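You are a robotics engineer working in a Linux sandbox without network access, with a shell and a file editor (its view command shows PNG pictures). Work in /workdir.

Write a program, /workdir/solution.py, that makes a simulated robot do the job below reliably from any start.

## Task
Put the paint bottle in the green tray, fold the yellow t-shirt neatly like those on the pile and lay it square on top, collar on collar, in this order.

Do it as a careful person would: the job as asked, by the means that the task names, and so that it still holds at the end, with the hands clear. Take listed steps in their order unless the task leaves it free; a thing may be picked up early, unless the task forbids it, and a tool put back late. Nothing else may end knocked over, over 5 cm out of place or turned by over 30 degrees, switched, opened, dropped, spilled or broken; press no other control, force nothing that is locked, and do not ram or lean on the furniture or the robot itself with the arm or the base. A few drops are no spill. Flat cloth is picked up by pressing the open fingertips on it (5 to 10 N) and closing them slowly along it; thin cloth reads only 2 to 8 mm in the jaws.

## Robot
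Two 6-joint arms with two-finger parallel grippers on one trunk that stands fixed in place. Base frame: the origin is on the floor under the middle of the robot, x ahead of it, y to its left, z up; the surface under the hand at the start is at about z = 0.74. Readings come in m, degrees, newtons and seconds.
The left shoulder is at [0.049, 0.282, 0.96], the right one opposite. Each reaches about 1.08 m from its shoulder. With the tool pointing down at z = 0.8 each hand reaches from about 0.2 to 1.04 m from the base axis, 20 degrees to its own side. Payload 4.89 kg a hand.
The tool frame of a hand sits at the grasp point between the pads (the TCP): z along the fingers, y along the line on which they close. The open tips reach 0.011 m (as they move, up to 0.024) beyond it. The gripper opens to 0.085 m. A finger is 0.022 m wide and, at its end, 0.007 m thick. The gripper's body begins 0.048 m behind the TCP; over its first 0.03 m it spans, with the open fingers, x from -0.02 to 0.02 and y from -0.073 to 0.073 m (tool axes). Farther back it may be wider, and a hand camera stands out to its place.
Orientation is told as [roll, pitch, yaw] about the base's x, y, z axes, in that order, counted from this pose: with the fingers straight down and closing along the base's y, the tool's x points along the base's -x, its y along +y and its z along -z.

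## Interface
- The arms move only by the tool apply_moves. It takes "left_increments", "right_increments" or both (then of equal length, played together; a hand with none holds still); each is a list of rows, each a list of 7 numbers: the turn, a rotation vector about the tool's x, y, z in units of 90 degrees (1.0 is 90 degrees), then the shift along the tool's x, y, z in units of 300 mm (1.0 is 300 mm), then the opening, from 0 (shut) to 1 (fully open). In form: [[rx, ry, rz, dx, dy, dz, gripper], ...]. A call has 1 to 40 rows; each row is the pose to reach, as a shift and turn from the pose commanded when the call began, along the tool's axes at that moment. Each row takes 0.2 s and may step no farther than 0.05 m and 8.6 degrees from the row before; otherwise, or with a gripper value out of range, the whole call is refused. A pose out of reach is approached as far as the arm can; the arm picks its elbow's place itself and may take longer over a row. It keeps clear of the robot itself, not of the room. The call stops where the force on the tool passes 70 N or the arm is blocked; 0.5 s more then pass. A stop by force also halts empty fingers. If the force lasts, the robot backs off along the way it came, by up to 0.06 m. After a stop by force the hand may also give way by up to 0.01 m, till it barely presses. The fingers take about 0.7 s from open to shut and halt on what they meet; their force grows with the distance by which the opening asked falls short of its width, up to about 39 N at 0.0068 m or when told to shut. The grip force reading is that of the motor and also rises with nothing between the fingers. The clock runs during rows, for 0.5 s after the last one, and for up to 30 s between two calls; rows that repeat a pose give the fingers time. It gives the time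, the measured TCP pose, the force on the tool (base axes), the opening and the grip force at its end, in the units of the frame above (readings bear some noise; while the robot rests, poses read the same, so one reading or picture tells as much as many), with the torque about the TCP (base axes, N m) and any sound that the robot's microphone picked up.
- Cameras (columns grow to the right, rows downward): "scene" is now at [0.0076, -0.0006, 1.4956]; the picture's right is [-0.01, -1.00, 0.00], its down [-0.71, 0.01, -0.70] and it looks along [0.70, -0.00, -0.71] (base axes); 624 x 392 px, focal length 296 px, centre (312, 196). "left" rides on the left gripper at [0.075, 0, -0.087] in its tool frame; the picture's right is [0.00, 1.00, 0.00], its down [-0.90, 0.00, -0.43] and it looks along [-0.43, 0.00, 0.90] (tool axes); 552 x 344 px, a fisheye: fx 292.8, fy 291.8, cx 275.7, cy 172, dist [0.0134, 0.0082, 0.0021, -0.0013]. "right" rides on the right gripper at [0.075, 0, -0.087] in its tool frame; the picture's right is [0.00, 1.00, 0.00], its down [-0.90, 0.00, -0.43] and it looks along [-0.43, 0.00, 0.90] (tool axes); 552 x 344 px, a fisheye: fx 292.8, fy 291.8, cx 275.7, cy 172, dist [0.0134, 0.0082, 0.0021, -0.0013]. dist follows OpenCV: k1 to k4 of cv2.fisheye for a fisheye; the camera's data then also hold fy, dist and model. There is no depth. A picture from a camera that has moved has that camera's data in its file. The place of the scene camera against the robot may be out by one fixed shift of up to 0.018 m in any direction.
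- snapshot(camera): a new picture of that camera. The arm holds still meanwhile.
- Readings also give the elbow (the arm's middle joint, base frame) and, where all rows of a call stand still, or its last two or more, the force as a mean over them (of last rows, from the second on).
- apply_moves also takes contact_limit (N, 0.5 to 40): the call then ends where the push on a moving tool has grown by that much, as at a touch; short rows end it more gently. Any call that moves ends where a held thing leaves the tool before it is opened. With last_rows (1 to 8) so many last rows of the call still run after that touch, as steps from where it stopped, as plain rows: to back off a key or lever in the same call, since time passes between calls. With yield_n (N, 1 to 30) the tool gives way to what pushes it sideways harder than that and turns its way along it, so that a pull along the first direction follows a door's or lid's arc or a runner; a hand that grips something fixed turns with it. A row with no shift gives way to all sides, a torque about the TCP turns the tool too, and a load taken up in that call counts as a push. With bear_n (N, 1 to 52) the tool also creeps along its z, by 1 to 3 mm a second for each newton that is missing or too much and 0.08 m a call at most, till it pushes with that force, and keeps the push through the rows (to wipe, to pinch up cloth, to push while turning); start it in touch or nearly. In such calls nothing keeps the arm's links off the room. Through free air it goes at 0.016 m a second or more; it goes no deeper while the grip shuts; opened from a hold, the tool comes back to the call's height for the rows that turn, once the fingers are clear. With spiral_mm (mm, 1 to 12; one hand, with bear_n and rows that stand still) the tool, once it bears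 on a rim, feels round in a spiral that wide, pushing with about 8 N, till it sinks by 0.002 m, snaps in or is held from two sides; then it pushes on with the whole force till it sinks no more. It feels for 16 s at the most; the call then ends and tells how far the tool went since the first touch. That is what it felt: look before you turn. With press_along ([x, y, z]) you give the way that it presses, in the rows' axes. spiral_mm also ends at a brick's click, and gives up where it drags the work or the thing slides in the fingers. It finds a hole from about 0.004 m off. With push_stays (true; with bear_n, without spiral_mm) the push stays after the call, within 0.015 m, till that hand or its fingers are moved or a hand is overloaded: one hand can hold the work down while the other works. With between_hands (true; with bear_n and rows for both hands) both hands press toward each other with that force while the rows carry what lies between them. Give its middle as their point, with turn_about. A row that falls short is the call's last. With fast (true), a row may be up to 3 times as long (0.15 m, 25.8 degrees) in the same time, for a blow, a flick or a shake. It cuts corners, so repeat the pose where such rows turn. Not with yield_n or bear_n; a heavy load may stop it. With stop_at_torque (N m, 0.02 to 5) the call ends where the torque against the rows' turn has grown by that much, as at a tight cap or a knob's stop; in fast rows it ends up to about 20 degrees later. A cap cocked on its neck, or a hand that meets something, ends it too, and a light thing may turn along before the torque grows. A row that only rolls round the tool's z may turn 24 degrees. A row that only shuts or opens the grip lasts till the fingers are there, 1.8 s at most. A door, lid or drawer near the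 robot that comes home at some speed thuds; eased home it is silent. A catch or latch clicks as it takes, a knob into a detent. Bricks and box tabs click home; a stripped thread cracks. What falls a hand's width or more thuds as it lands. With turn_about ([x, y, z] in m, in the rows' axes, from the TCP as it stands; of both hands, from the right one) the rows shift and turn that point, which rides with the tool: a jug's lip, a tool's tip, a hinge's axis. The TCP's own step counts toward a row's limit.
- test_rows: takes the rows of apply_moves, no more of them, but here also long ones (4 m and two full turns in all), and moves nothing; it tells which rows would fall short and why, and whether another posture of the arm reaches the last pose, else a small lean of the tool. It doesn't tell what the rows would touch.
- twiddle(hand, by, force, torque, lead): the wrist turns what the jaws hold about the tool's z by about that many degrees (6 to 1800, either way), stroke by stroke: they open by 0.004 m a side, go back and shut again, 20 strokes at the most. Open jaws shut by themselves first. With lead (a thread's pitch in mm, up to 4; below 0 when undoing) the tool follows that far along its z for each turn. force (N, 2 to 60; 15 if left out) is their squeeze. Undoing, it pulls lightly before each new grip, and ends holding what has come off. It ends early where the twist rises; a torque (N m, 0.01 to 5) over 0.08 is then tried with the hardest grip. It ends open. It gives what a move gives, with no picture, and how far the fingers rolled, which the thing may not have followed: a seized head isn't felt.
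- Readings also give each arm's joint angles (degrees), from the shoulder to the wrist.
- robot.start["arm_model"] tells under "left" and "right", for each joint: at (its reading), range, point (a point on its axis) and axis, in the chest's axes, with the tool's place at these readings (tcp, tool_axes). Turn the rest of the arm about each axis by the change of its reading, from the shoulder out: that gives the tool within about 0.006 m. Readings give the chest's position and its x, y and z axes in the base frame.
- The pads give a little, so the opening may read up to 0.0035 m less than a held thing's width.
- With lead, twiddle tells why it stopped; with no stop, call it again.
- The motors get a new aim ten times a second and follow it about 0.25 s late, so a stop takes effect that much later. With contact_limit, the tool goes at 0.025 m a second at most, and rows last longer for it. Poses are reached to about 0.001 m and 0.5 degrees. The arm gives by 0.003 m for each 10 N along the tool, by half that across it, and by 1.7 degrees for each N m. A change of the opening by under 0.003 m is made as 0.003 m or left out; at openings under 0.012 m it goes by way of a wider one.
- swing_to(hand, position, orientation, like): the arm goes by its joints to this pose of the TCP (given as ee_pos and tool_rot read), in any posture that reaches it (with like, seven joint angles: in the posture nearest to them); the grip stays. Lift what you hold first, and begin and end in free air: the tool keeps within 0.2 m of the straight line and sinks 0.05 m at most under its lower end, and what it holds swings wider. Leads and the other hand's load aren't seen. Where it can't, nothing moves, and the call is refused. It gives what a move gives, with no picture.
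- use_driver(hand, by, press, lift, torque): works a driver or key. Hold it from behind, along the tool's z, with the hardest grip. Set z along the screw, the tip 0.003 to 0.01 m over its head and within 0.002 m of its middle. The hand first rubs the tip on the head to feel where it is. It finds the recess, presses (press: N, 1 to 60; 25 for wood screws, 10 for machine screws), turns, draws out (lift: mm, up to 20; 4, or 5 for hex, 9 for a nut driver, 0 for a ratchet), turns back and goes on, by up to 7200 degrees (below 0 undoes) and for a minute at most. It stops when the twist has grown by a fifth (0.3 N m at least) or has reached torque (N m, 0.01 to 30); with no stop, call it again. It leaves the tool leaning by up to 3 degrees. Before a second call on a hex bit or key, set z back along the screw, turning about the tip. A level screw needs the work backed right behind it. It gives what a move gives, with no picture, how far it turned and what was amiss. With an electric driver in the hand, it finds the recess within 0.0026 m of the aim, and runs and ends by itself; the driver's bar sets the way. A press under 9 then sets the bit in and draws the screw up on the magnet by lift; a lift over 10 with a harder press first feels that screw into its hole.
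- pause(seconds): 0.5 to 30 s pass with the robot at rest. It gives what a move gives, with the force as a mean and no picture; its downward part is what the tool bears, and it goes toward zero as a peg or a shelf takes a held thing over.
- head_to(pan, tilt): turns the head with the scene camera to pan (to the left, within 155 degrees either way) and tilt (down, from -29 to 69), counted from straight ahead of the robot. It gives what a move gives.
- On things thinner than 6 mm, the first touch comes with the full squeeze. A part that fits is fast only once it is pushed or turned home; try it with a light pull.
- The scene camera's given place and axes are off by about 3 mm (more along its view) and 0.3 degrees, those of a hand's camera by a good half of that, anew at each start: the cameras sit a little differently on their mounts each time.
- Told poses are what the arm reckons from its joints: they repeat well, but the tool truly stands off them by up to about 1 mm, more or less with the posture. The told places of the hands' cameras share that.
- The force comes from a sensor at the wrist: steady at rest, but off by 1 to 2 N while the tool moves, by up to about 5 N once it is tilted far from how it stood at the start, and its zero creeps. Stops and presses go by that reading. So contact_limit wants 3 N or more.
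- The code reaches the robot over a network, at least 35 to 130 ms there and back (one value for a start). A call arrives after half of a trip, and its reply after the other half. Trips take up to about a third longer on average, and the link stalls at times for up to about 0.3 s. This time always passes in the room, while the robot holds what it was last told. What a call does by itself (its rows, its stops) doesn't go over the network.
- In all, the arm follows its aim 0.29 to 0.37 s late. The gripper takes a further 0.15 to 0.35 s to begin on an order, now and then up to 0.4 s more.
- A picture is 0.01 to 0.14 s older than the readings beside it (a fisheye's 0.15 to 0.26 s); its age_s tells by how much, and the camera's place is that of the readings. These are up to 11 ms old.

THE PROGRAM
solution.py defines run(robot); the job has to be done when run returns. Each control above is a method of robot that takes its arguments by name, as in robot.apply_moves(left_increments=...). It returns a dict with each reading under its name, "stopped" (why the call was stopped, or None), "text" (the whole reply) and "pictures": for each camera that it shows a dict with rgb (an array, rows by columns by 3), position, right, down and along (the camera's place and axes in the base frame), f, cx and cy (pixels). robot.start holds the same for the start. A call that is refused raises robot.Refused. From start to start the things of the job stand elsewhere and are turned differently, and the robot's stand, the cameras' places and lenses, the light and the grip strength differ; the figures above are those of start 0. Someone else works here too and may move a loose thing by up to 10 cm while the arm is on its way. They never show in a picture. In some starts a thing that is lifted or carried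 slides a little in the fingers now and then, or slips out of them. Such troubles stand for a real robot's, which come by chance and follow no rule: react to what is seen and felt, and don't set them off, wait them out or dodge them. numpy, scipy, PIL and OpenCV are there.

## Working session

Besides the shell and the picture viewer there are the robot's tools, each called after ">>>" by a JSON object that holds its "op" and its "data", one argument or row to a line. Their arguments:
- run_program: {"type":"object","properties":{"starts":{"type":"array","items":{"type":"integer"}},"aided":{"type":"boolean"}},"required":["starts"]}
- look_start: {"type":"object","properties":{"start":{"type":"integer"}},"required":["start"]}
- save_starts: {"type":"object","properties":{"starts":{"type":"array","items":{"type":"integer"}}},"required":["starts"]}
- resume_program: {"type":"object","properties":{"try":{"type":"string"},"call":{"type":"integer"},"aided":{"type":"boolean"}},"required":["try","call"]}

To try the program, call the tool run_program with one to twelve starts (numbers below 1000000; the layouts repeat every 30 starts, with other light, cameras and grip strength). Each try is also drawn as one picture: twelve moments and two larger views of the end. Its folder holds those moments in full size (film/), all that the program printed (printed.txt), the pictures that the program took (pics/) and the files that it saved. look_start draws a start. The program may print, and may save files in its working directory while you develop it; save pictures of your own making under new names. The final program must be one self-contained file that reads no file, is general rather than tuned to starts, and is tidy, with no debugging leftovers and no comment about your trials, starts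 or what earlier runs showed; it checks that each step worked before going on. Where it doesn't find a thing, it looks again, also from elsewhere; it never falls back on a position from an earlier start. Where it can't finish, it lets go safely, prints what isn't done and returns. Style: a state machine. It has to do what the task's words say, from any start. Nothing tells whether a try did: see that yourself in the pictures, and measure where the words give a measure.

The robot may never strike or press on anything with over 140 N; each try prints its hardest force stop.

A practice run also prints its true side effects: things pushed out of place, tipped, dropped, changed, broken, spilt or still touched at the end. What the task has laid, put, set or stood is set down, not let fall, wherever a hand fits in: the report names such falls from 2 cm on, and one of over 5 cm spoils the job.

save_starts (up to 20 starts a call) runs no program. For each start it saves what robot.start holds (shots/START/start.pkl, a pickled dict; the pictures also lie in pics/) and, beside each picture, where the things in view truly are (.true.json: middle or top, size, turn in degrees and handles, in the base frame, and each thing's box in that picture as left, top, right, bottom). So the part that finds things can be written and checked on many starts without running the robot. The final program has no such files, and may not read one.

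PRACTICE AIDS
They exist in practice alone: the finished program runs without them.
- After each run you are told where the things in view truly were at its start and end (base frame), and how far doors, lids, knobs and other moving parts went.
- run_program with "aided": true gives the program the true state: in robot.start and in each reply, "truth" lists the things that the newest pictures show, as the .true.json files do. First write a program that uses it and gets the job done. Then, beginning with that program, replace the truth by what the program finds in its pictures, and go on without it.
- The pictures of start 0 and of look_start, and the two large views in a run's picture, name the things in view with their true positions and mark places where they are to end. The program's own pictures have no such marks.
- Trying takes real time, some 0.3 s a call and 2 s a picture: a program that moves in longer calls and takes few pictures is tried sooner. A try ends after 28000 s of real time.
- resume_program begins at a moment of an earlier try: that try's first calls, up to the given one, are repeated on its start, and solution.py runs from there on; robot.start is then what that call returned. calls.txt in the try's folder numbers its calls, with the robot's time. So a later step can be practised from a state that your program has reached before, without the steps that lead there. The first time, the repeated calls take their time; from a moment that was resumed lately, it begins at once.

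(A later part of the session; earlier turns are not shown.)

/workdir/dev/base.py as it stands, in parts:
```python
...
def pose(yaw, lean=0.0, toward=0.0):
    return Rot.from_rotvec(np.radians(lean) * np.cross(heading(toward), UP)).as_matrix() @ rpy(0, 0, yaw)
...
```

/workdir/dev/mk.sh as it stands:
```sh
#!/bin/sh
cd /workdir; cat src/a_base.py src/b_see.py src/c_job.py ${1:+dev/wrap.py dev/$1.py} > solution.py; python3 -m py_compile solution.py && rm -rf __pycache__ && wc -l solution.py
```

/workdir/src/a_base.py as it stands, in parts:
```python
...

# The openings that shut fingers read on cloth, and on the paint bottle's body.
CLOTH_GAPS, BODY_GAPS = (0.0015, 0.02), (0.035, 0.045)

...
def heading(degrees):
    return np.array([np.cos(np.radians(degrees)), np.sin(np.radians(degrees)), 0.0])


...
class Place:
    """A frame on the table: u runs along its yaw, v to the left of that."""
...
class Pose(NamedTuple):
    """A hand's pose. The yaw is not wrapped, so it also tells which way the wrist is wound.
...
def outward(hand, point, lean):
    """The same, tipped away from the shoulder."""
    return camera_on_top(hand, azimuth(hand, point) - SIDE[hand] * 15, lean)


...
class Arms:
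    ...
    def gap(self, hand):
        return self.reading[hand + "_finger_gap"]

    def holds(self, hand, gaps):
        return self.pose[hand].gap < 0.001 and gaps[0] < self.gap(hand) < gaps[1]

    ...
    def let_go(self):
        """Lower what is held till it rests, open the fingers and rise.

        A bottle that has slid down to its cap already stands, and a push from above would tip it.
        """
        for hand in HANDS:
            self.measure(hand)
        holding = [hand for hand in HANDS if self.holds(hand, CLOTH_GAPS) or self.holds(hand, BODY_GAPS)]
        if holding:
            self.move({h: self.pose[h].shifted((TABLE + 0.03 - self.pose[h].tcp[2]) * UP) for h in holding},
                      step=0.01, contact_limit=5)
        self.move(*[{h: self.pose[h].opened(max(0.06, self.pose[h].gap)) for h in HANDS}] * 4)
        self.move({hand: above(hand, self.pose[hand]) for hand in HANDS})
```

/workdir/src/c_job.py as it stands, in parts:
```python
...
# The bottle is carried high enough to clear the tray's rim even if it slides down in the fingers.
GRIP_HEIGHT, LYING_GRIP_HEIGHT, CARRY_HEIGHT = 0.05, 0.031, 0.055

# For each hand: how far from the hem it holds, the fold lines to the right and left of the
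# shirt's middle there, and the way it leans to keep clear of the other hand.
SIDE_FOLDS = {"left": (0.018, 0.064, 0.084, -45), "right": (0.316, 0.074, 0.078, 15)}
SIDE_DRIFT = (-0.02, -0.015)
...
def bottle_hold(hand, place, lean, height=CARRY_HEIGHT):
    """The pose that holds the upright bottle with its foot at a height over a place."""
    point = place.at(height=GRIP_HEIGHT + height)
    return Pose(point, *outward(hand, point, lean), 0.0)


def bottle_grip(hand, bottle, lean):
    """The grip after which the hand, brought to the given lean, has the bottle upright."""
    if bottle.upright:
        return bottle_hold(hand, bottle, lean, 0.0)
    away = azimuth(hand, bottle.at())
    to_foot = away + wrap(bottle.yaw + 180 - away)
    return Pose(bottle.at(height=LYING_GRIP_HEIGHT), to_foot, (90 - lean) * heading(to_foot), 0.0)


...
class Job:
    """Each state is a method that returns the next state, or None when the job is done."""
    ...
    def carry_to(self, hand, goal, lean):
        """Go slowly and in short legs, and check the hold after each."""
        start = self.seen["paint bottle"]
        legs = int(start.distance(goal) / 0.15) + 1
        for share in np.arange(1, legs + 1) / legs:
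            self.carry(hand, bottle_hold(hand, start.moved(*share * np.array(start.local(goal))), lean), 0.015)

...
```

View /workdir/runs/033_start3134/film.png

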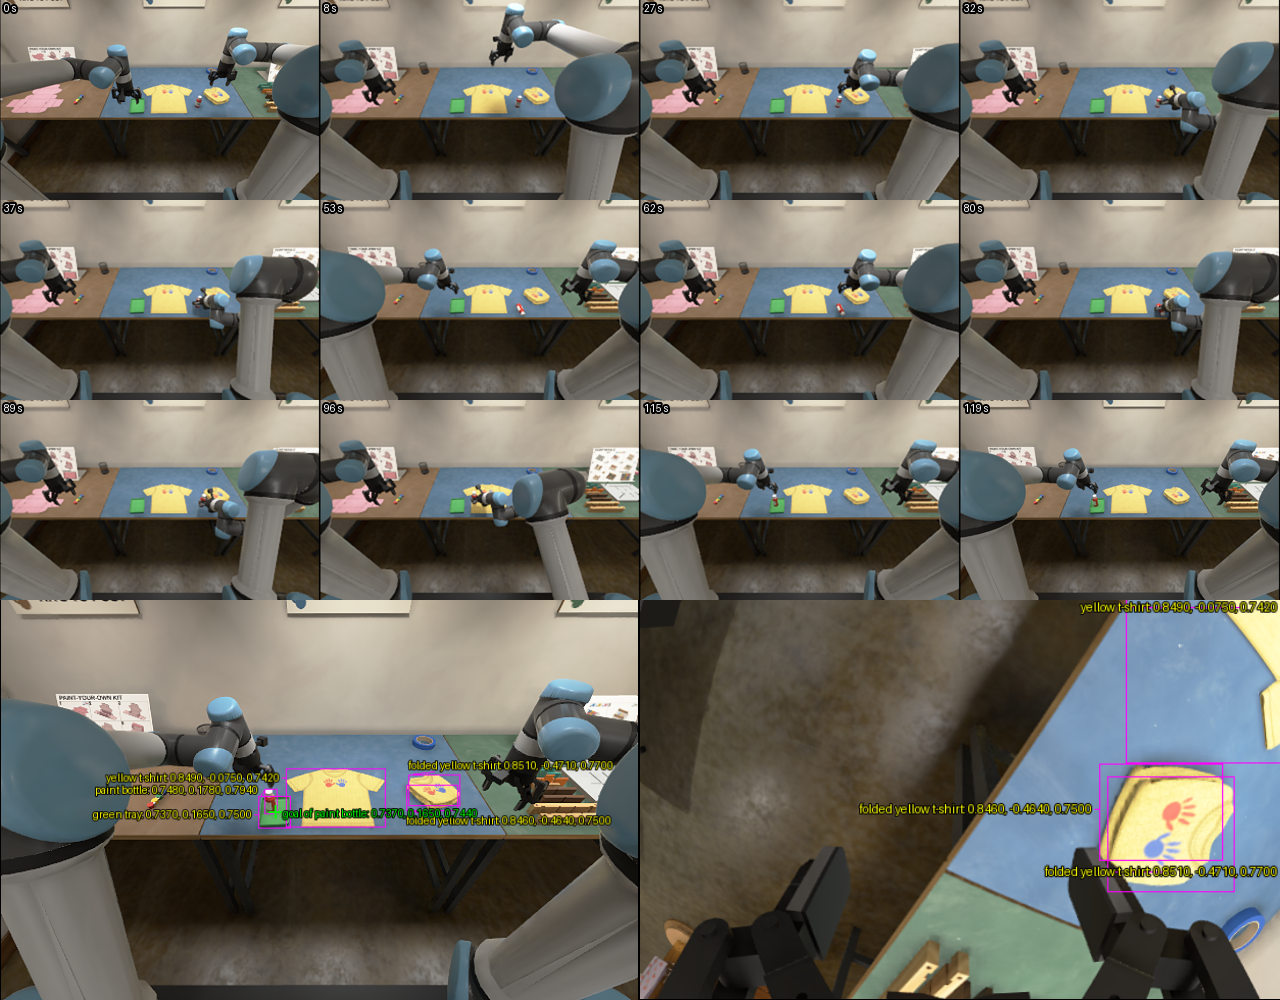

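```bash
cd /workdir; python3 - <<'E'
p='src/a_base.py'; s=open(p).read()
s=s.replace("# The openings that shut fingers read on cloth, and on the paint bottle's body.\nCLOTH_GAPS, BODY_GAPS = (0.0015, 0.02), (0.035, 0.045)","# The openings that the fingers read when they grip cloth, and the paint bottle's body.\nCLOTH_GAPS, BODY_GAPS = (0.0015, 0.02), (0.0355, 0.045)")
s=s.replace("return self.pose[hand].gap < 0.001 and gaps[0] < self.gap(hand) < gaps[1]","return self.pose[hand].gap < gaps[0] < self.gap(hand) < gaps[1]")
s=s.replace('''        """Lower what is held till it rests, open the fingers and rise.

        A bottle that has slid down to its cap already stands, and a push from above would tip it.
        """
''','''        """Lower what is held till it rests, open the fingers and rise."""
''')
open(p,'w').write(s)
p='src/c_job.py'; s=open(p).read()
s=s.replace('''GRIP_HEIGHT, LYING_GRIP_HEIGHT, CARRY_HEIGHT = 0.05, 0.031, 0.055
''','''GRIP_HEIGHT, LYING_GRIP_HEIGHT, CARRY_HEIGHT = 0.05, 0.031, 0.055

# This opening is firm on the bottle's body, and too wide to wedge its shoulder or cap if it slips.
BOTTLE_GAP = 0.033
''')
s=s.replace("return Pose(point, *outward(hand, point, lean), 0.0)","return Pose(point, *outward(hand, point, lean), BOTTLE_GAP)")
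s=s.replace("(90 - lean) * heading(to_foot), 0.0)","(90 - lean) * heading(to_foot), BOTTLE_GAP)")
s=s.replace("lean), 0.015)","lean), 0.01)")
open(p,'w').write(s)
E
cat > dev/v34.py <<'E'


def variant(n):
    global MOST_VISITS, find_tray
    MOST_VISITS = 30
    ob, st, ft = Job.bottle_in_tray, dict(n=0, home=None, back=False), find_tray
    def bit(s):
        r = ob(s)
        st["home"] = st["home"] or s.seen["paint bottle"]
        st["n"] += 1
        if st["n"] > 9 and r: return True
        st["back"] = r
        if r:
            st["tray"] = s.seen["tray"]; s.seen["tray"] = Place(st["home"].x, st["home"].y, 0.0)
        return False
    def bit2(s):
        if st["back"]: s.seen["tray"] = st["tray"]
        st["back"] = False
        return bit(s)
    find_tray = lambda picture, least=0.6: None if st["back"] else ft(picture, least)
    Job.bottle_in_tray = bit2
    Job.fold_sides = lambda s: None
E
sh dev/mk.sh v34; grep -n "BOTTLE_GAP" solution.py
```

```text
1030 solution.py
536:BOTTLE_GAP = 0.033
569:    return Pose(point, *outward(hand, point, lean), BOTTLE_GAP)
578:    return Pose(bottle.at(height=LYING_GRIP_HEIGHT), to_foot, (90 - lean) * heading(to_foot), BOTTLE_GAP)
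```

>>> {"op": "run_program", "data": {
  "starts": [3150,3151,3153,3156,3157,3160,3161,3164,3165,3172,3174,3178],
  "aided": true
}}

```text
start 3150: the program ran to its end; ended at 480 s after 200 calls; force stops 0; side effects: none; picture: runs/034_start3150/film.png
truly, at the start (base frame, m): paint bottle middle [0.759, -0.299, 0.79], turned -88.0 degrees; green tray inside top [0.759, 0.193, 0.744], turned -81.0 degrees; yellow t-shirt middle [0.799, -0.075, 0.742], its own corners (two of the hem, then the upper outer ends) [[0.616, 0.06, 0.742], [0.616, -0.21, 0.745], [0.886, -0.285, 0.743], [0.887, 0.134, 0.743]], the middle of its top edge [0.96, -0.075, 0.742], 100% lying open; green tray middle [0.759, 0.193, 0.75], turned -81.0 degrees; folded yellow t-shirt middle [0.785, -0.473, 0.77], turned -68.0 degrees; folded yellow t-shirt middle [0.78, -0.466, 0.75], turned -71.0 degrees
truly, at the end (base frame, m): paint bottle middle [0.762, 0.191, 0.794], turned -52.0 degrees; green tray inside top [0.759, 0.193, 0.744], turned -81.0 degrees; yellow t-shirt middle [0.799, -0.075, 0.742], its own corners (two of the hem, then the upper outer ends) [[0.616, 0.06, 0.742], [0.616, -0.21, 0.745], [0.886, -0.285, 0.743], [0.887, 0.134, 0.743]], the middle of its top edge [0.96, -0.075, 0.742], 100% lying open; green tray middle [0.759, 0.193, 0.75], turned -81.0 degrees; folded yellow t-shirt middle [0.785, -0.473, 0.77], turned -68.0 degrees; folded yellow t-shirt middle [0.78, -0.466, 0.75], turned -71.0 degrees
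Not done: fold the t-shirt; lay the t-shirt square on the pile

start 3151: the program ran to its end; ended at 483 s after 201 calls; force stops 0; side effects: none; picture: runs/034_start3151/film.png
truly, at the start (base frame, m): paint bottle middle [0.717, -0.269, 0.79], turned -60.0 degrees; green tray inside top [0.71, 0.182, 0.744], turned -100.0 degrees; yellow t-shirt middle [0.799, -0.075, 0.742], its own corners (two of the hem, then the upper outer ends) [[0.616, 0.06, 0.742], [0.617, -0.209, 0.745], [0.886, -0.284, 0.743], [0.886, 0.134, 0.743]], the middle of its top edge [0.96, -0.075, 0.742], 100% lying open; green tray middle [0.71, 0.182, 0.75], turned -100.0 degrees; folded yellow t-shirt middle [0.722, -0.497, 0.77], turned -94.0 degrees; folded yellow t-shirt middle [0.719, -0.498, 0.75], turned -97.0 degrees
truly, at the end (base frame, m): paint bottle middle [0.71, 0.184, 0.794], turned -31.0 degrees; green tray inside top [0.71, 0.182, 0.744], turned -100.0 degrees; yellow t-shirt middle [0.799, -0.075, 0.742], its own corners (two of the hem, then the upper outer ends) [[0.616, 0.06, 0.742], [0.617, -0.209, 0.745], [0.886, -0.284, 0.743], [0.886, 0.134, 0.743]], the middle of its top edge [0.96, -0.075, 0.742], 100% lying open; green tray middle [0.71, 0.182, 0.75], turned -100.0 degrees; folded yellow t-shirt middle [0.722, -0.497, 0.77], turned -94.0 degrees; folded yellow t-shirt middle [0.719, -0.498, 0.75], turned -97.0 degrees
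Not done: fold the t-shirt; lay the t-shirt square on the pile

start 3153: the program ran to its end; ended at 478 s after 190 calls; force stops 0; side effects: none; picture: runs/034_start3153/film.png
truly, at the start (base frame, m): paint bottle middle [0.737, -0.241, 0.79], turned -66.0 degrees; green tray inside top [0.759, 0.196, 0.744], turned -87.0 degrees; yellow t-shirt middle [0.849, -0.025, 0.742], its own corners (two of the hem, then the upper outer ends) [[0.666, 0.11, 0.742], [0.667, -0.159, 0.745], [0.936, -0.234, 0.743], [0.936, 0.184, 0.743]], the middle of its top edge [1.01, -0.025, 0.742], 100% lying open; green tray middle [0.759, 0.196, 0.75], turned -87.0 degrees; folded yellow t-shirt middle [0.824, -0.45, 0.77], turned -93.0 degrees; folded yellow t-shirt middle [0.82, -0.45, 0.75], turned -96.0 degrees
truly, at the end (base frame, m): paint bottle middle [0.761, 0.197, 0.794], turned -36.0 degrees; green tray inside top [0.759, 0.196, 0.744], turned -87.0 degrees; yellow t-shirt middle [0.849, -0.025, 0.742], its own corners (two of the hem, then the upper outer ends) [[0.666, 0.11, 0.742], [0.667, -0.159, 0.745], [0.936, -0.234, 0.743], [0.936, 0.184, 0.743]], the middle of its top edge [1.01, -0.025, 0.742], 100% lying open; green tray middle [0.759, 0.196, 0.75], turned -87.0 degrees; folded yellow t-shirt middle [0.824, -0.45, 0.77], turned -93.0 degrees; folded yellow t-shirt middle [0.82, -0.45, 0.75], turned -96.0 degrees
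Not done: fold the t-shirt; lay the t-shirt square on the pile

start 3156: the program ran to its end; ended at 482 s after 203 calls; force stops 0; side effects: none; picture: runs/034_start3156/film.png
truly, at the start (base frame, m): paint bottle middle [0.686, -0.191, 0.79], turned -74.0 degrees; green tray inside top [0.751, 0.177, 0.744], turned -91.0 degrees; yellow t-shirt middle [0.849, -0.025, 0.742], its own corners (two of the hem, then the upper outer ends) [[0.667, 0.109, 0.742], [0.666, -0.16, 0.745], [0.936, -0.235, 0.743], [0.937, 0.184, 0.743]], the middle of its top edge [1.01, -0.025, 0.742], 100% lying open; green tray middle [0.751, 0.177, 0.75], turned -91.0 degrees; folded yellow t-shirt middle [0.815, -0.416, 0.77], turned -100.0 degrees
truly, at the end (base frame, m): paint bottle middle [0.752, 0.179, 0.794], turned -50.0 degrees; green tray inside top [0.751, 0.177, 0.744], turned -91.0 degrees; yellow t-shirt middle [0.849, -0.025, 0.742], its own corners (two of the hem, then the upper outer ends) [[0.666, 0.109, 0.742], [0.666, -0.16, 0.745], [0.936, -0.235, 0.743], [0.937, 0.184, 0.743]], the middle of its top edge [1.01, -0.025, 0.742], 100% lying open; green tray middle [0.751, 0.177, 0.75], turned -91.0 degrees; folded yellow t-shirt middle [0.815, -0.416, 0.77], turned -100.0 degrees; folded yellow t-shirt middle [0.812, -0.42, 0.75], turned -102.0 degrees
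Trying again: stopped in row 2 (right hand): the held thing left the tool; the commanded pose is now the measured one
Not done: fold the t-shirt; lay the t-shirt square on the pile

start 3157: the program ran to its end; ended at 488 s after 201 calls; force stops 0; side effects: none; picture: runs/034_start3157/film.png
truly, at the start (base frame, m): paint bottle middle [0.629, -0.188, 0.79], turned -81.0 degrees; green tray inside top [0.684, 0.273, 0.744], turned -89.0 degrees; yellow t-shirt middle [0.799, 0.025, 0.742], its own corners (two of the hem, then the upper outer ends) [[0.617, 0.16, 0.742], [0.616, -0.11, 0.745], [0.886, -0.185, 0.743], [0.887, 0.234, 0.743]], the middle of its top edge [0.96, 0.025, 0.742], 100% lying open; green tray middle [0.684, 0.273, 0.75], turned -89.0 degrees; folded yellow t-shirt middle [0.725, -0.348, 0.77], turned -84.0 degrees; folded yellow t-shirt middle [0.723, -0.343, 0.75], turned -87.0 degrees
truly, at the end (base frame, m): paint bottle middle [0.683, 0.274, 0.794], turned -51.0 degrees; green tray inside top [0.684, 0.273, 0.744], turned -89.0 degrees; yellow t-shirt middle [0.799, 0.025, 0.742], its own corners (two of the hem, then the upper outer ends) [[0.617, 0.16, 0.742], [0.616, -0.11, 0.745], [0.886, -0.185, 0.743], [0.887, 0.234, 0.743]], the middle of its top edge [0.96, 0.025, 0.742], 100% lying open; green tray middle [0.684, 0.273, 0.75], turned -89.0 degrees; folded yellow t-shirt middle [0.725, -0.348, 0.77], turned -84.0 degrees; folded yellow t-shirt middle [0.723, -0.343, 0.75], turned -87.0 degrees; long wall middle [0.633, -0.83, 0.762], turned 90.0 degrees; long wall middle [0.685, -0.83, 0.762], turned -90.0 degrees
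Not done: fold the t-shirt; lay the t-shirt square on the pile

start 3160: the program ran to its end; ended at 492 s after 198 calls; force stops 0; side effects: none; picture: runs/034_start3160/film.png
truly, at the start (base frame, m): paint bottle middle [0.688, -0.32, 0.79], turned -109.0 degrees; green tray inside top [0.739, 0.147, 0.744], turned -95.0 degrees; yellow t-shirt middle [0.848, -0.125, 0.742], its own corners (two of the hem, then the upper outer ends) [[0.666, 0.009, 0.742], [0.666, -0.26, 0.745], [0.936, -0.335, 0.743], [0.936, 0.084, 0.743]], the middle of its top edge [1.009, -0.125, 0.742], 100% lying open; green tray middle [0.739, 0.147, 0.75], turned -95.0 degrees; folded yellow t-shirt middle [0.857, -0.515, 0.77], turned -113.0 degrees; folded yellow t-shirt middle [0.854, -0.515, 0.75], turned -116.0 degrees
truly, at the end (base frame, m): paint bottle middle [0.741, 0.148, 0.794], turned -75.0 degrees; green tray inside top [0.739, 0.147, 0.744], turned -95.0 degrees; yellow t-shirt middle [0.848, -0.125, 0.742], its own corners (two of the hem, then the upper outer ends) [[0.666, 0.009, 0.742], [0.666, -0.26, 0.745], [0.936, -0.335, 0.743], [0.936, 0.084, 0.743]], the middle of its top edge [1.009, -0.125, 0.742], 100% lying open; green tray middle [0.739, 0.147, 0.75], turned -95.0 degrees; folded yellow t-shirt middle [0.857, -0.515, 0.77], turned -113.0 degrees; folded yellow t-shirt middle [0.854, -0.515, 0.75], turned -116.0 degrees
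Not done: fold the t-shirt; lay the t-shirt square on the pile

start 3161: the program ran to its end; ended at 484 s after 201 calls; force stops 0; side effects: none; picture: runs/034_start3161/film.png
truly, at the start (base frame, m): paint bottle middle [0.7, -0.205, 0.79], turned -59.0 degrees; green tray inside top [0.706, 0.276, 0.744], turned -70.0 degrees; yellow t-shirt middle [0.799, 0.025, 0.742], its own corners (two of the hem, then the upper outer ends) [[0.617, 0.16, 0.742], [0.616, -0.11, 0.745], [0.886, -0.185, 0.743], [0.887, 0.234, 0.743]], the middle of its top edge [0.96, 0.025, 0.742], 100% lying open; green tray middle [0.706, 0.276, 0.75], turned -70.0 degrees; folded yellow t-shirt middle [0.737, -0.387, 0.77], turned -92.0 degrees; folded yellow t-shirt middle [0.733, -0.387, 0.75], turned -94.0 degrees
truly, at the end (base frame, m): paint bottle middle [0.708, 0.276, 0.794], turned -27.0 degrees; green tray inside top [0.706, 0.276, 0.744], turned -70.0 degrees; yellow t-shirt middle [0.799, 0.025, 0.742], its own corners (two of the hem, then the upper outer ends) [[0.617, 0.16, 0.742], [0.616, -0.11, 0.745], [0.886, -0.185, 0.743], [0.887, 0.234, 0.743]], the middle of its top edge [0.96, 0.025, 0.742], 100% lying open; green tray middle [0.706, 0.276, 0.75], turned -70.0 degrees; folded yellow t-shirt middle [0.737, -0.387, 0.77], turned -92.0 degrees; folded yellow t-shirt middle [0.733, -0.387, 0.75], turned -94.0 degrees; long wall middle [0.633, -0.83, 0.762], turned 90.0 degrees; long wall middle [0.685, -0.83, 0.762], turned -90.0 degrees
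Not done: fold the t-shirt; lay the t-shirt square on the pile

start 3164: the program ran to its end; ended at 474 s after 198 calls; force stops 0; side effects: none; picture: runs/034_start3164/film.png
truly, at the start (base frame, m): paint bottle middle [0.738, -0.298, 0.79], turned -83.0 degrees; green tray inside top [0.737, 0.165, 0.744], turned -87.0 degrees; yellow t-shirt middle [0.849, -0.075, 0.742], its own corners (two of the hem, then the upper outer ends) [[0.666, 0.06, 0.742], [0.667, -0.209, 0.745], [0.936, -0.284, 0.743], [0.936, 0.134, 0.743]], the middle of its top edge [1.01, -0.075, 0.742], 100% lying open; green tray middle [0.737, 0.165, 0.75], turned -87.0 degrees; folded yellow t-shirt middle [0.851, -0.471, 0.77], turned -68.0 degrees; folded yellow t-shirt middle [0.846, -0.463, 0.75], turned -71.0 degrees
truly, at the end (base frame, m): paint bottle middle [0.737, 0.165, 0.794], turned -52.0 degrees; green tray inside top [0.737, 0.165, 0.744], turned -87.0 degrees; yellow t-shirt middle [0.849, -0.075, 0.742], its own corners (two of the hem, then the upper outer ends) [[0.666, 0.06, 0.742], [0.667, -0.209, 0.745], [0.936, -0.284, 0.743], [0.936, 0.134, 0.743]], the middle of its top edge [1.01, -0.075, 0.742], 100% lying open; green tray middle [0.737, 0.165, 0.75], turned -87.0 degrees; folded yellow t-shirt middle [0.851, -0.471, 0.77], turned -68.0 degrees; folded yellow t-shirt middle [0.846, -0.463, 0.75], turned -71.0 degrees
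Not done: fold the t-shirt; lay the t-shirt square on the pile

start 3165: the program ran to its end; ended at 516 s after 206 calls; force stops 0; side effects: none; picture: runs/034_start3165/film.png
truly, at the start (base frame, m): paint bottle middle [0.689, -0.305, 0.79], turned -73.0 degrees; green tray inside top [0.672, 0.115, 0.744], turned -91.0 degrees; yellow t-shirt middle [0.798, -0.125, 0.742], its own corners (two of the hem, then the upper outer ends) [[0.616, 0.01, 0.742], [0.616, -0.26, 0.745], [0.886, -0.335, 0.743], [0.886, 0.084, 0.743]], the middle of its top edge [0.959, -0.125, 0.742], 100% lying open; green tray middle [0.672, 0.115, 0.75], turned -91.0 degrees; folded yellow t-shirt middle [0.75, -0.482, 0.77], turned -120.0 degrees; folded yellow t-shirt middle [0.747, -0.478, 0.75], turned -123.0 degrees
truly, at the end (base frame, m): paint bottle middle [0.671, 0.116, 0.794], turned -33.0 degrees; green tray inside top [0.672, 0.115, 0.744], turned -91.0 degrees; yellow t-shirt middle [0.798, -0.125, 0.742], its own corners (two of the hem, then the upper outer ends) [[0.616, 0.01, 0.742], [0.616, -0.26, 0.745], [0.886, -0.335, 0.743], [0.886, 0.084, 0.743]], the middle of its top edge [0.959, -0.125, 0.742], 100% lying open; green tray middle [0.672, 0.115, 0.75], turned -91.0 degrees; folded yellow t-shirt middle [0.75, -0.482, 0.77], turned -120.0 degrees; folded yellow t-shirt middle [0.747, -0.478, 0.75], turned -123.0 degrees
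Trying again: stopped in row 2 (right hand): the held thing left the tool; the commanded pose is now the measured one
Not done: fold the t-shirt; lay the t-shirt square on the pile

start 3172: the program ran to its end; ended at 1036 s after 445 calls; force stops 0; side effects: none; picture: runs/034_start3172/film.png
truly, at the start (base frame, m): paint bottle middle [0.701, -0.248, 0.79], turned -67.0 degrees; green tray inside top [0.719, 0.261, 0.744], turned -68.0 degrees; yellow t-shirt middle [0.799, -0.025, 0.742], its own corners (two of the hem, then the upper outer ends) [[0.617, 0.11, 0.742], [0.616, -0.16, 0.745], [0.886, -0.235, 0.743], [0.887, 0.184, 0.743]], the middle of its top edge [0.96, -0.025, 0.742], 100% lying open; green tray middle [0.719, 0.261, 0.75], turned -68.0 degrees; folded yellow t-shirt middle [0.767, -0.439, 0.77], turned -73.0 degrees; folded yellow t-shirt middle [0.763, -0.431, 0.75], turned -76.0 degrees
truly, at the end (base frame, m): paint bottle middle [0.69, 0.117, 0.76], turned -24.0 degrees; green tray inside top [0.719, 0.261, 0.744], turned -68.0 degrees; yellow t-shirt middle [0.799, -0.025, 0.742], its own corners (two of the hem, then the upper outer ends) [[0.617, 0.109, 0.742], [0.616, -0.16, 0.745], [0.886, -0.235, 0.743], [0.887, 0.184, 0.743]], the middle of its top edge [0.96, -0.025, 0.742], 100% lying open; green tray middle [0.719, 0.261, 0.75], turned -68.0 degrees; folded yellow t-shirt middle [0.767, -0.439, 0.77], turned -73.0 degrees; folded yellow t-shirt middle [0.763, -0.431, 0.75], turned -76.0 degrees
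Trying again: stopped in row 2 (right hand): the held thing left the tool; the commanded pose is now the measured one
Trying again: stopped in row 2 (right hand): the held thing left the tool; the commanded pose is now the measured one
Trying again: stopped in row 11 (right hand): the held thing left the tool; the commanded pose is now the measured one
Trying again: the paint bottle is no longer where it was
Trying again: the paint bottle is no longer where it was
Trying again: the paint bottle is no longer where it was
Trying again: the paint bottle is no longer where it was
Trying again: the paint bottle is no longer where it was
Trying again: the paint bottle is no longer where it was
Trying again: the paint bottle is no longer where it was
Trying again: the paint bottle is no longer where it was
Trying again: the paint bottle is no longer where it was
Trying again: the paint bottle is no longer where it was
Trying again: the paint bottle is no longer where it was
Trying again: the paint bottle is no longer where it was
Trying again: the paint bottle is no longer where it was
Trying again: the paint bottle is no longer where it was
Trying again: the paint bottle is no longer where it was
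Trying again: the paint bottle is no longer where it was
Trying again: the paint bottle is no longer where it was
Trying again: the paint bottle is no longer where it was
Trying again: the paint bottle is no longer where it was
Trying again: the paint bottle is no longer where it was
Trying again: the paint bottle is no longer where it was
Trying again: the paint bottle is no longer where it was
Giving up: move_bottle keeps failing
Not done: put the paint bottle in the tray; fold the t-shirt; lay the t-shirt square on the pile

start 3174: the program ran to its end; ended at 490 s after 198 calls; force stops 0; side effects: none; picture: runs/034_start3174/film.png
truly, at the start (base frame, m): paint bottle middle [0.673, -0.325, 0.79], turned -59.0 degrees; green tray inside top [0.766, 0.169, 0.744], turned -64.0 degrees; yellow t-shirt middle [0.799, -0.125, 0.742], its own corners (two of the hem, then the upper outer ends) [[0.616, 0.01, 0.742], [0.617, -0.259, 0.745], [0.886, -0.334, 0.743], [0.886, 0.084, 0.743]], the middle of its top edge [0.96, -0.125, 0.742], 100% lying open; folded yellow t-shirt middle [0.81, -0.517, 0.77], turned -94.0 degrees; folded yellow t-shirt middle [0.806, -0.518, 0.75], turned -97.0 degrees; green tray middle [0.766, 0.169, 0.75], turned -64.0 degrees
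truly, at the end (base frame, m): paint bottle middle [0.766, 0.17, 0.794], turned -25.0 degrees; green tray inside top [0.766, 0.169, 0.744], turned -64.0 degrees; yellow t-shirt middle [0.799, -0.125, 0.742], its own corners (two of the hem, then the upper outer ends) [[0.616, 0.01, 0.742], [0.617, -0.259, 0.745], [0.886, -0.334, 0.743], [0.886, 0.084, 0.743]], the middle of its top edge [0.96, -0.125, 0.742], 100% lying open; green tray middle [0.766, 0.169, 0.75], turned -64.0 degrees; folded yellow t-shirt middle [0.81, -0.517, 0.77], turned -94.0 degrees; folded yellow t-shirt middle [0.806, -0.518, 0.75], turned -97.0 degrees
Not done: fold the t-shirt; lay the t-shirt square on the pile

start 3178: the program ran to its end; ended at 491 s after 202 calls; force stops 0; side effects: none; picture: runs/034_start3178/film.png
truly, at the start (base frame, m): paint bottle middle [0.641, -0.298, 0.79], turned -82.0 degrees; green tray inside top [0.734, 0.217, 0.744], turned -92.0 degrees; yellow t-shirt middle [0.799, -0.075, 0.742], its own corners (two of the hem, then the upper outer ends) [[0.616, 0.06, 0.742], [0.616, -0.21, 0.745], [0.886, -0.285, 0.743], [0.887, 0.134, 0.743]], the middle of its top edge [0.96, -0.075, 0.742], 100% lying open; green tray middle [0.734, 0.217, 0.75], turned -92.0 degrees; folded yellow t-shirt middle [0.819, -0.44, 0.77], turned -66.0 degrees; folded yellow t-shirt middle [0.814, -0.433, 0.75], turned -68.0 degrees
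truly, at the end (base frame, m): paint bottle middle [0.738, 0.219, 0.794], turned -51.0 degrees; green tray inside top [0.734, 0.217, 0.744], turned -92.0 degrees; yellow t-shirt middle [0.799, -0.075, 0.742], its own corners (two of the hem, then the upper outer ends) [[0.616, 0.06, 0.742], [0.616, -0.21, 0.745], [0.886, -0.285, 0.743], [0.887, 0.134, 0.743]], the middle of its top edge [0.96, -0.075, 0.742], 100% lying open; green tray middle [0.734, 0.217, 0.75], turned -92.0 degrees; folded yellow t-shirt middle [0.819, -0.44, 0.77], turned -66.0 degrees; folded yellow t-shirt middle [0.814, -0.433, 0.75], turned -68.0 degrees
Not done: fold the t-shirt; lay the t-shirt square on the pile
```

```bash
cd /workdir; cp dev/final_031.py solution.py; for s in 3156 3165 3172; do echo == $s; grep -n -A5 "held thing" runs/034_start$s/log.txt | grep -v "let_go\|tray x" | sed 's/; the commanded pose[^|]*//; s/| l [^|]*| r/| r/; s/, .size.*//; s/move_bottle>//' | cut -c1-210; done; grep -h "grip_bottle>carry" runs/034_*/log.txt | grep -o " g0[0-9.]*" | sort | uniq -c | tr '\n' ';'; ls runs/034_start3172/pics/*.png | sed 's/.*\///' | head -30 | tr '\n' ' '
```

```text
== 3156
71:  mv 324.8 carry stopped in row 2 (right hand): the held thing left the tool| r [0.6901, -0.1855, 0.8452] [0.3, 45.1, -156.0] F[0.1, 1.5, 0.5] g0.0317 
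75-SEE 345.4 (618 s) 16 paint bottle x=0.6962 y=-0.184 yaw=0.0 upright=1.0 TRUE [{'centre': [0.696, -0.186, 0.79], 'yaw': -72.0, 'tilt': 0
76-  mv 354.2 grip_bottle None | r [0.6967, -0.1838, 0.79] [0.0, 45.0, -156.1] F[-0.3, 1.6, 0.5] g0.0704 
== 3165
49:  mv 246.9 carry stopped in row 2 (right hand): the held thing left the tool| r [0.6905, -0.3018, 0.8446] [0.1, 45.0, -166.3] F[0.6, -1.7, -0.3] g0.0333 
53-SEE 268.8 (435 s) 12 paint bottle x=0.6939 y=-0.3002 yaw=0.0 upright=1.0 TRUE [{'centre': [0.694, -0.301, 0.79], 'yaw': -65.0, 'tilt': 0
54-  mv 278.4 grip_bottle None | r [0.6935, -0.2999, 0.789] [-0.2, 45.2, -166.5] F[0.5, -1.7, 0.1] g0.0703 
== 3172
5:  mv 44.2 carry stopped in row 2 (right hand): the held thing left the tool| r [0.6992, -0.2485, 0.8445] [0.1, 45.1, -161.4] F[2.0, 1.9, 1.9] g0.0329 
9-SEE 65.4 (119 s) 4 paint bottle x=0.7032 y=-0.2504 yaw=0.0 upright=1.0 TRUE [{'centre': [0.703, -0.249, 0.79], 'yaw': -57.0, 'tilt': 0
10-  mv 74.3 grip_bottle None | r [0.7038, -0.2505, 0.7904] [0.3, 45.0, -161.9] F[1.6, 0.4, 2.1] g0.0699 
--
48:  mv 235.4 carry stopped in row 2 (right hand): the held thing left the tool| r [0.719, 0.2639, 0.8451] [-0.1, 45.3, -127.2] F[1.9, 1.1, 1.4] g0.0337 
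52-SEE 250.6 (433 s) 12 paint bottle x=0.7224 y=0.2674 yaw=0.0 upright=1.0 TRUE [{'centre': [0.723, 0.268, 0.794], 'yaw': -25.0, 'tilt': 0
53-  mv 265.8 grip_bottle None | r [0.7223, 0.2677, 0.7894] [0.1, 45.0, -126.9] F[1.8, 1.7, 2.1] g0.0692 
--
81:  mv 376.3 carry_over_tray>carry_to>carry stopped in row 11 (right hand): the held thing left the tool| r [0.7122, 0.166, 0.845] [0.1, 45.0, -131.9] F[2.3, 1.5, 1.8] g0.0333 
85-SEE 394.7 (688 s) 18 paint bottle x=0.6972 y=0.1347 yaw=70.0 upright=0.0 TRUE [{'centre': [0.69, 0.117, 0.76], 'yaw': -24.0, 'tilt': 89
      1  g0.0367;      1  g0.0368;     18  g0.0371;     39  g0.0372;     27  g0.0373;      7  g0.0374;     15  g0.0375;      1  g0.0377;000_left.png 000_right.png 000_scene.png 004_right.png 008_right.png 012_left.png 016_right.png 019_right.png 030_left.png 034_right.png 037_right.png 049_right.png 058_left.png 061_left.png 065_right.png 076_right.png 084_left.png 088_right.png 091_right.png 102_right.png 110_left.png 113_left.png 117_right.png 126_left.png 129_left.png 133_right.png 143_right.png 150_left.png 153_right.png 156_right.png 
```

```bash
cd /workdir && ls dev runs | head -150 && wc -l src/*.py && cat dev/mk.sh
```

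```text
dev:
base.py
calls.py
chk.py
ends.py
fake.py
fake2.py
fin.py
final_027.py
final_030.py
final_031.py
final_next.py
hem.py
lay.py
lib.py
mk.sh
moved.py
multi.py
ops.py
ov.py
p1.py
p10.py
p11.py
p12.py
p13.py
p2.py
p3.py
p4.py
p5.py
p6.py
p7.py
p8.py
p9.py
rep.py
sheet.py
sheet2.py
strips.py
synth.py
tb.py
tb2.py
theld.py
tmp.py
top.py
tsee.py
tsee2.py
v20.py
v23.py
v24.py
v25.py
v26.py
v28.py
v29.py
v32.py
v33.py
v34.py
var.txt
vsmoke.py
wrap.py
wv.py

runs:
003_start0
004_start0
005_start0
005_start30
006_start0
006_start30
006_start64
007_start0
007_start30
007_start60
007_start90
008_start0
008_start138
008_start30
008_start60
008_start90
009_start0
009_start34
009_start60
010_start124
010_start154
010_start184
010_start214
010_start94
011_start364
011_start394
011_start424
011_start454
011_start484
011_start514
012_start424
013_start424
014_start424
015_start544
015_start574
015_start604
015_start634
015_start664
015_start694
016_start424
017_start724
017_start754
017_start784
017_start814
017_start844
017_start874
018_start1084
018_start1114
018_start1144
018_start1174
018_start1204
018_start1234
018_start1264
018_start1294
018_start1324
018_start1354
018_start1384
018_start1414
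019_start1444
019_start1474
019_start1504
019_start1534
019_start1564
019_start1594
019_start1624
019_start1654
019_start1684
019_start1714
019_start1744
019_start1774
020_start2424
020_start2427
020_start2429
020_start2443
020_start2448
020_start2451
020_start2468
020_start2476
020_start2479
020_start2495
020_start2500
020_start2502
021_start2476
022_start2424
022_start2427
022_start2429
022_start2443
022_start2448
022_start2451
  317 src/a_base.py
  211 src/b_see.py
  432 src/c_job.py
  960 total
#!/bin/sh
cd /workdir; cat src/a_base.py src/b_see.py src/c_job.py ${1:+dev/wrap.py dev/$1.py} > solution.py; python3 -m py_compile solution.py && rm -rf __pycache__ && wc -l solution.py
```

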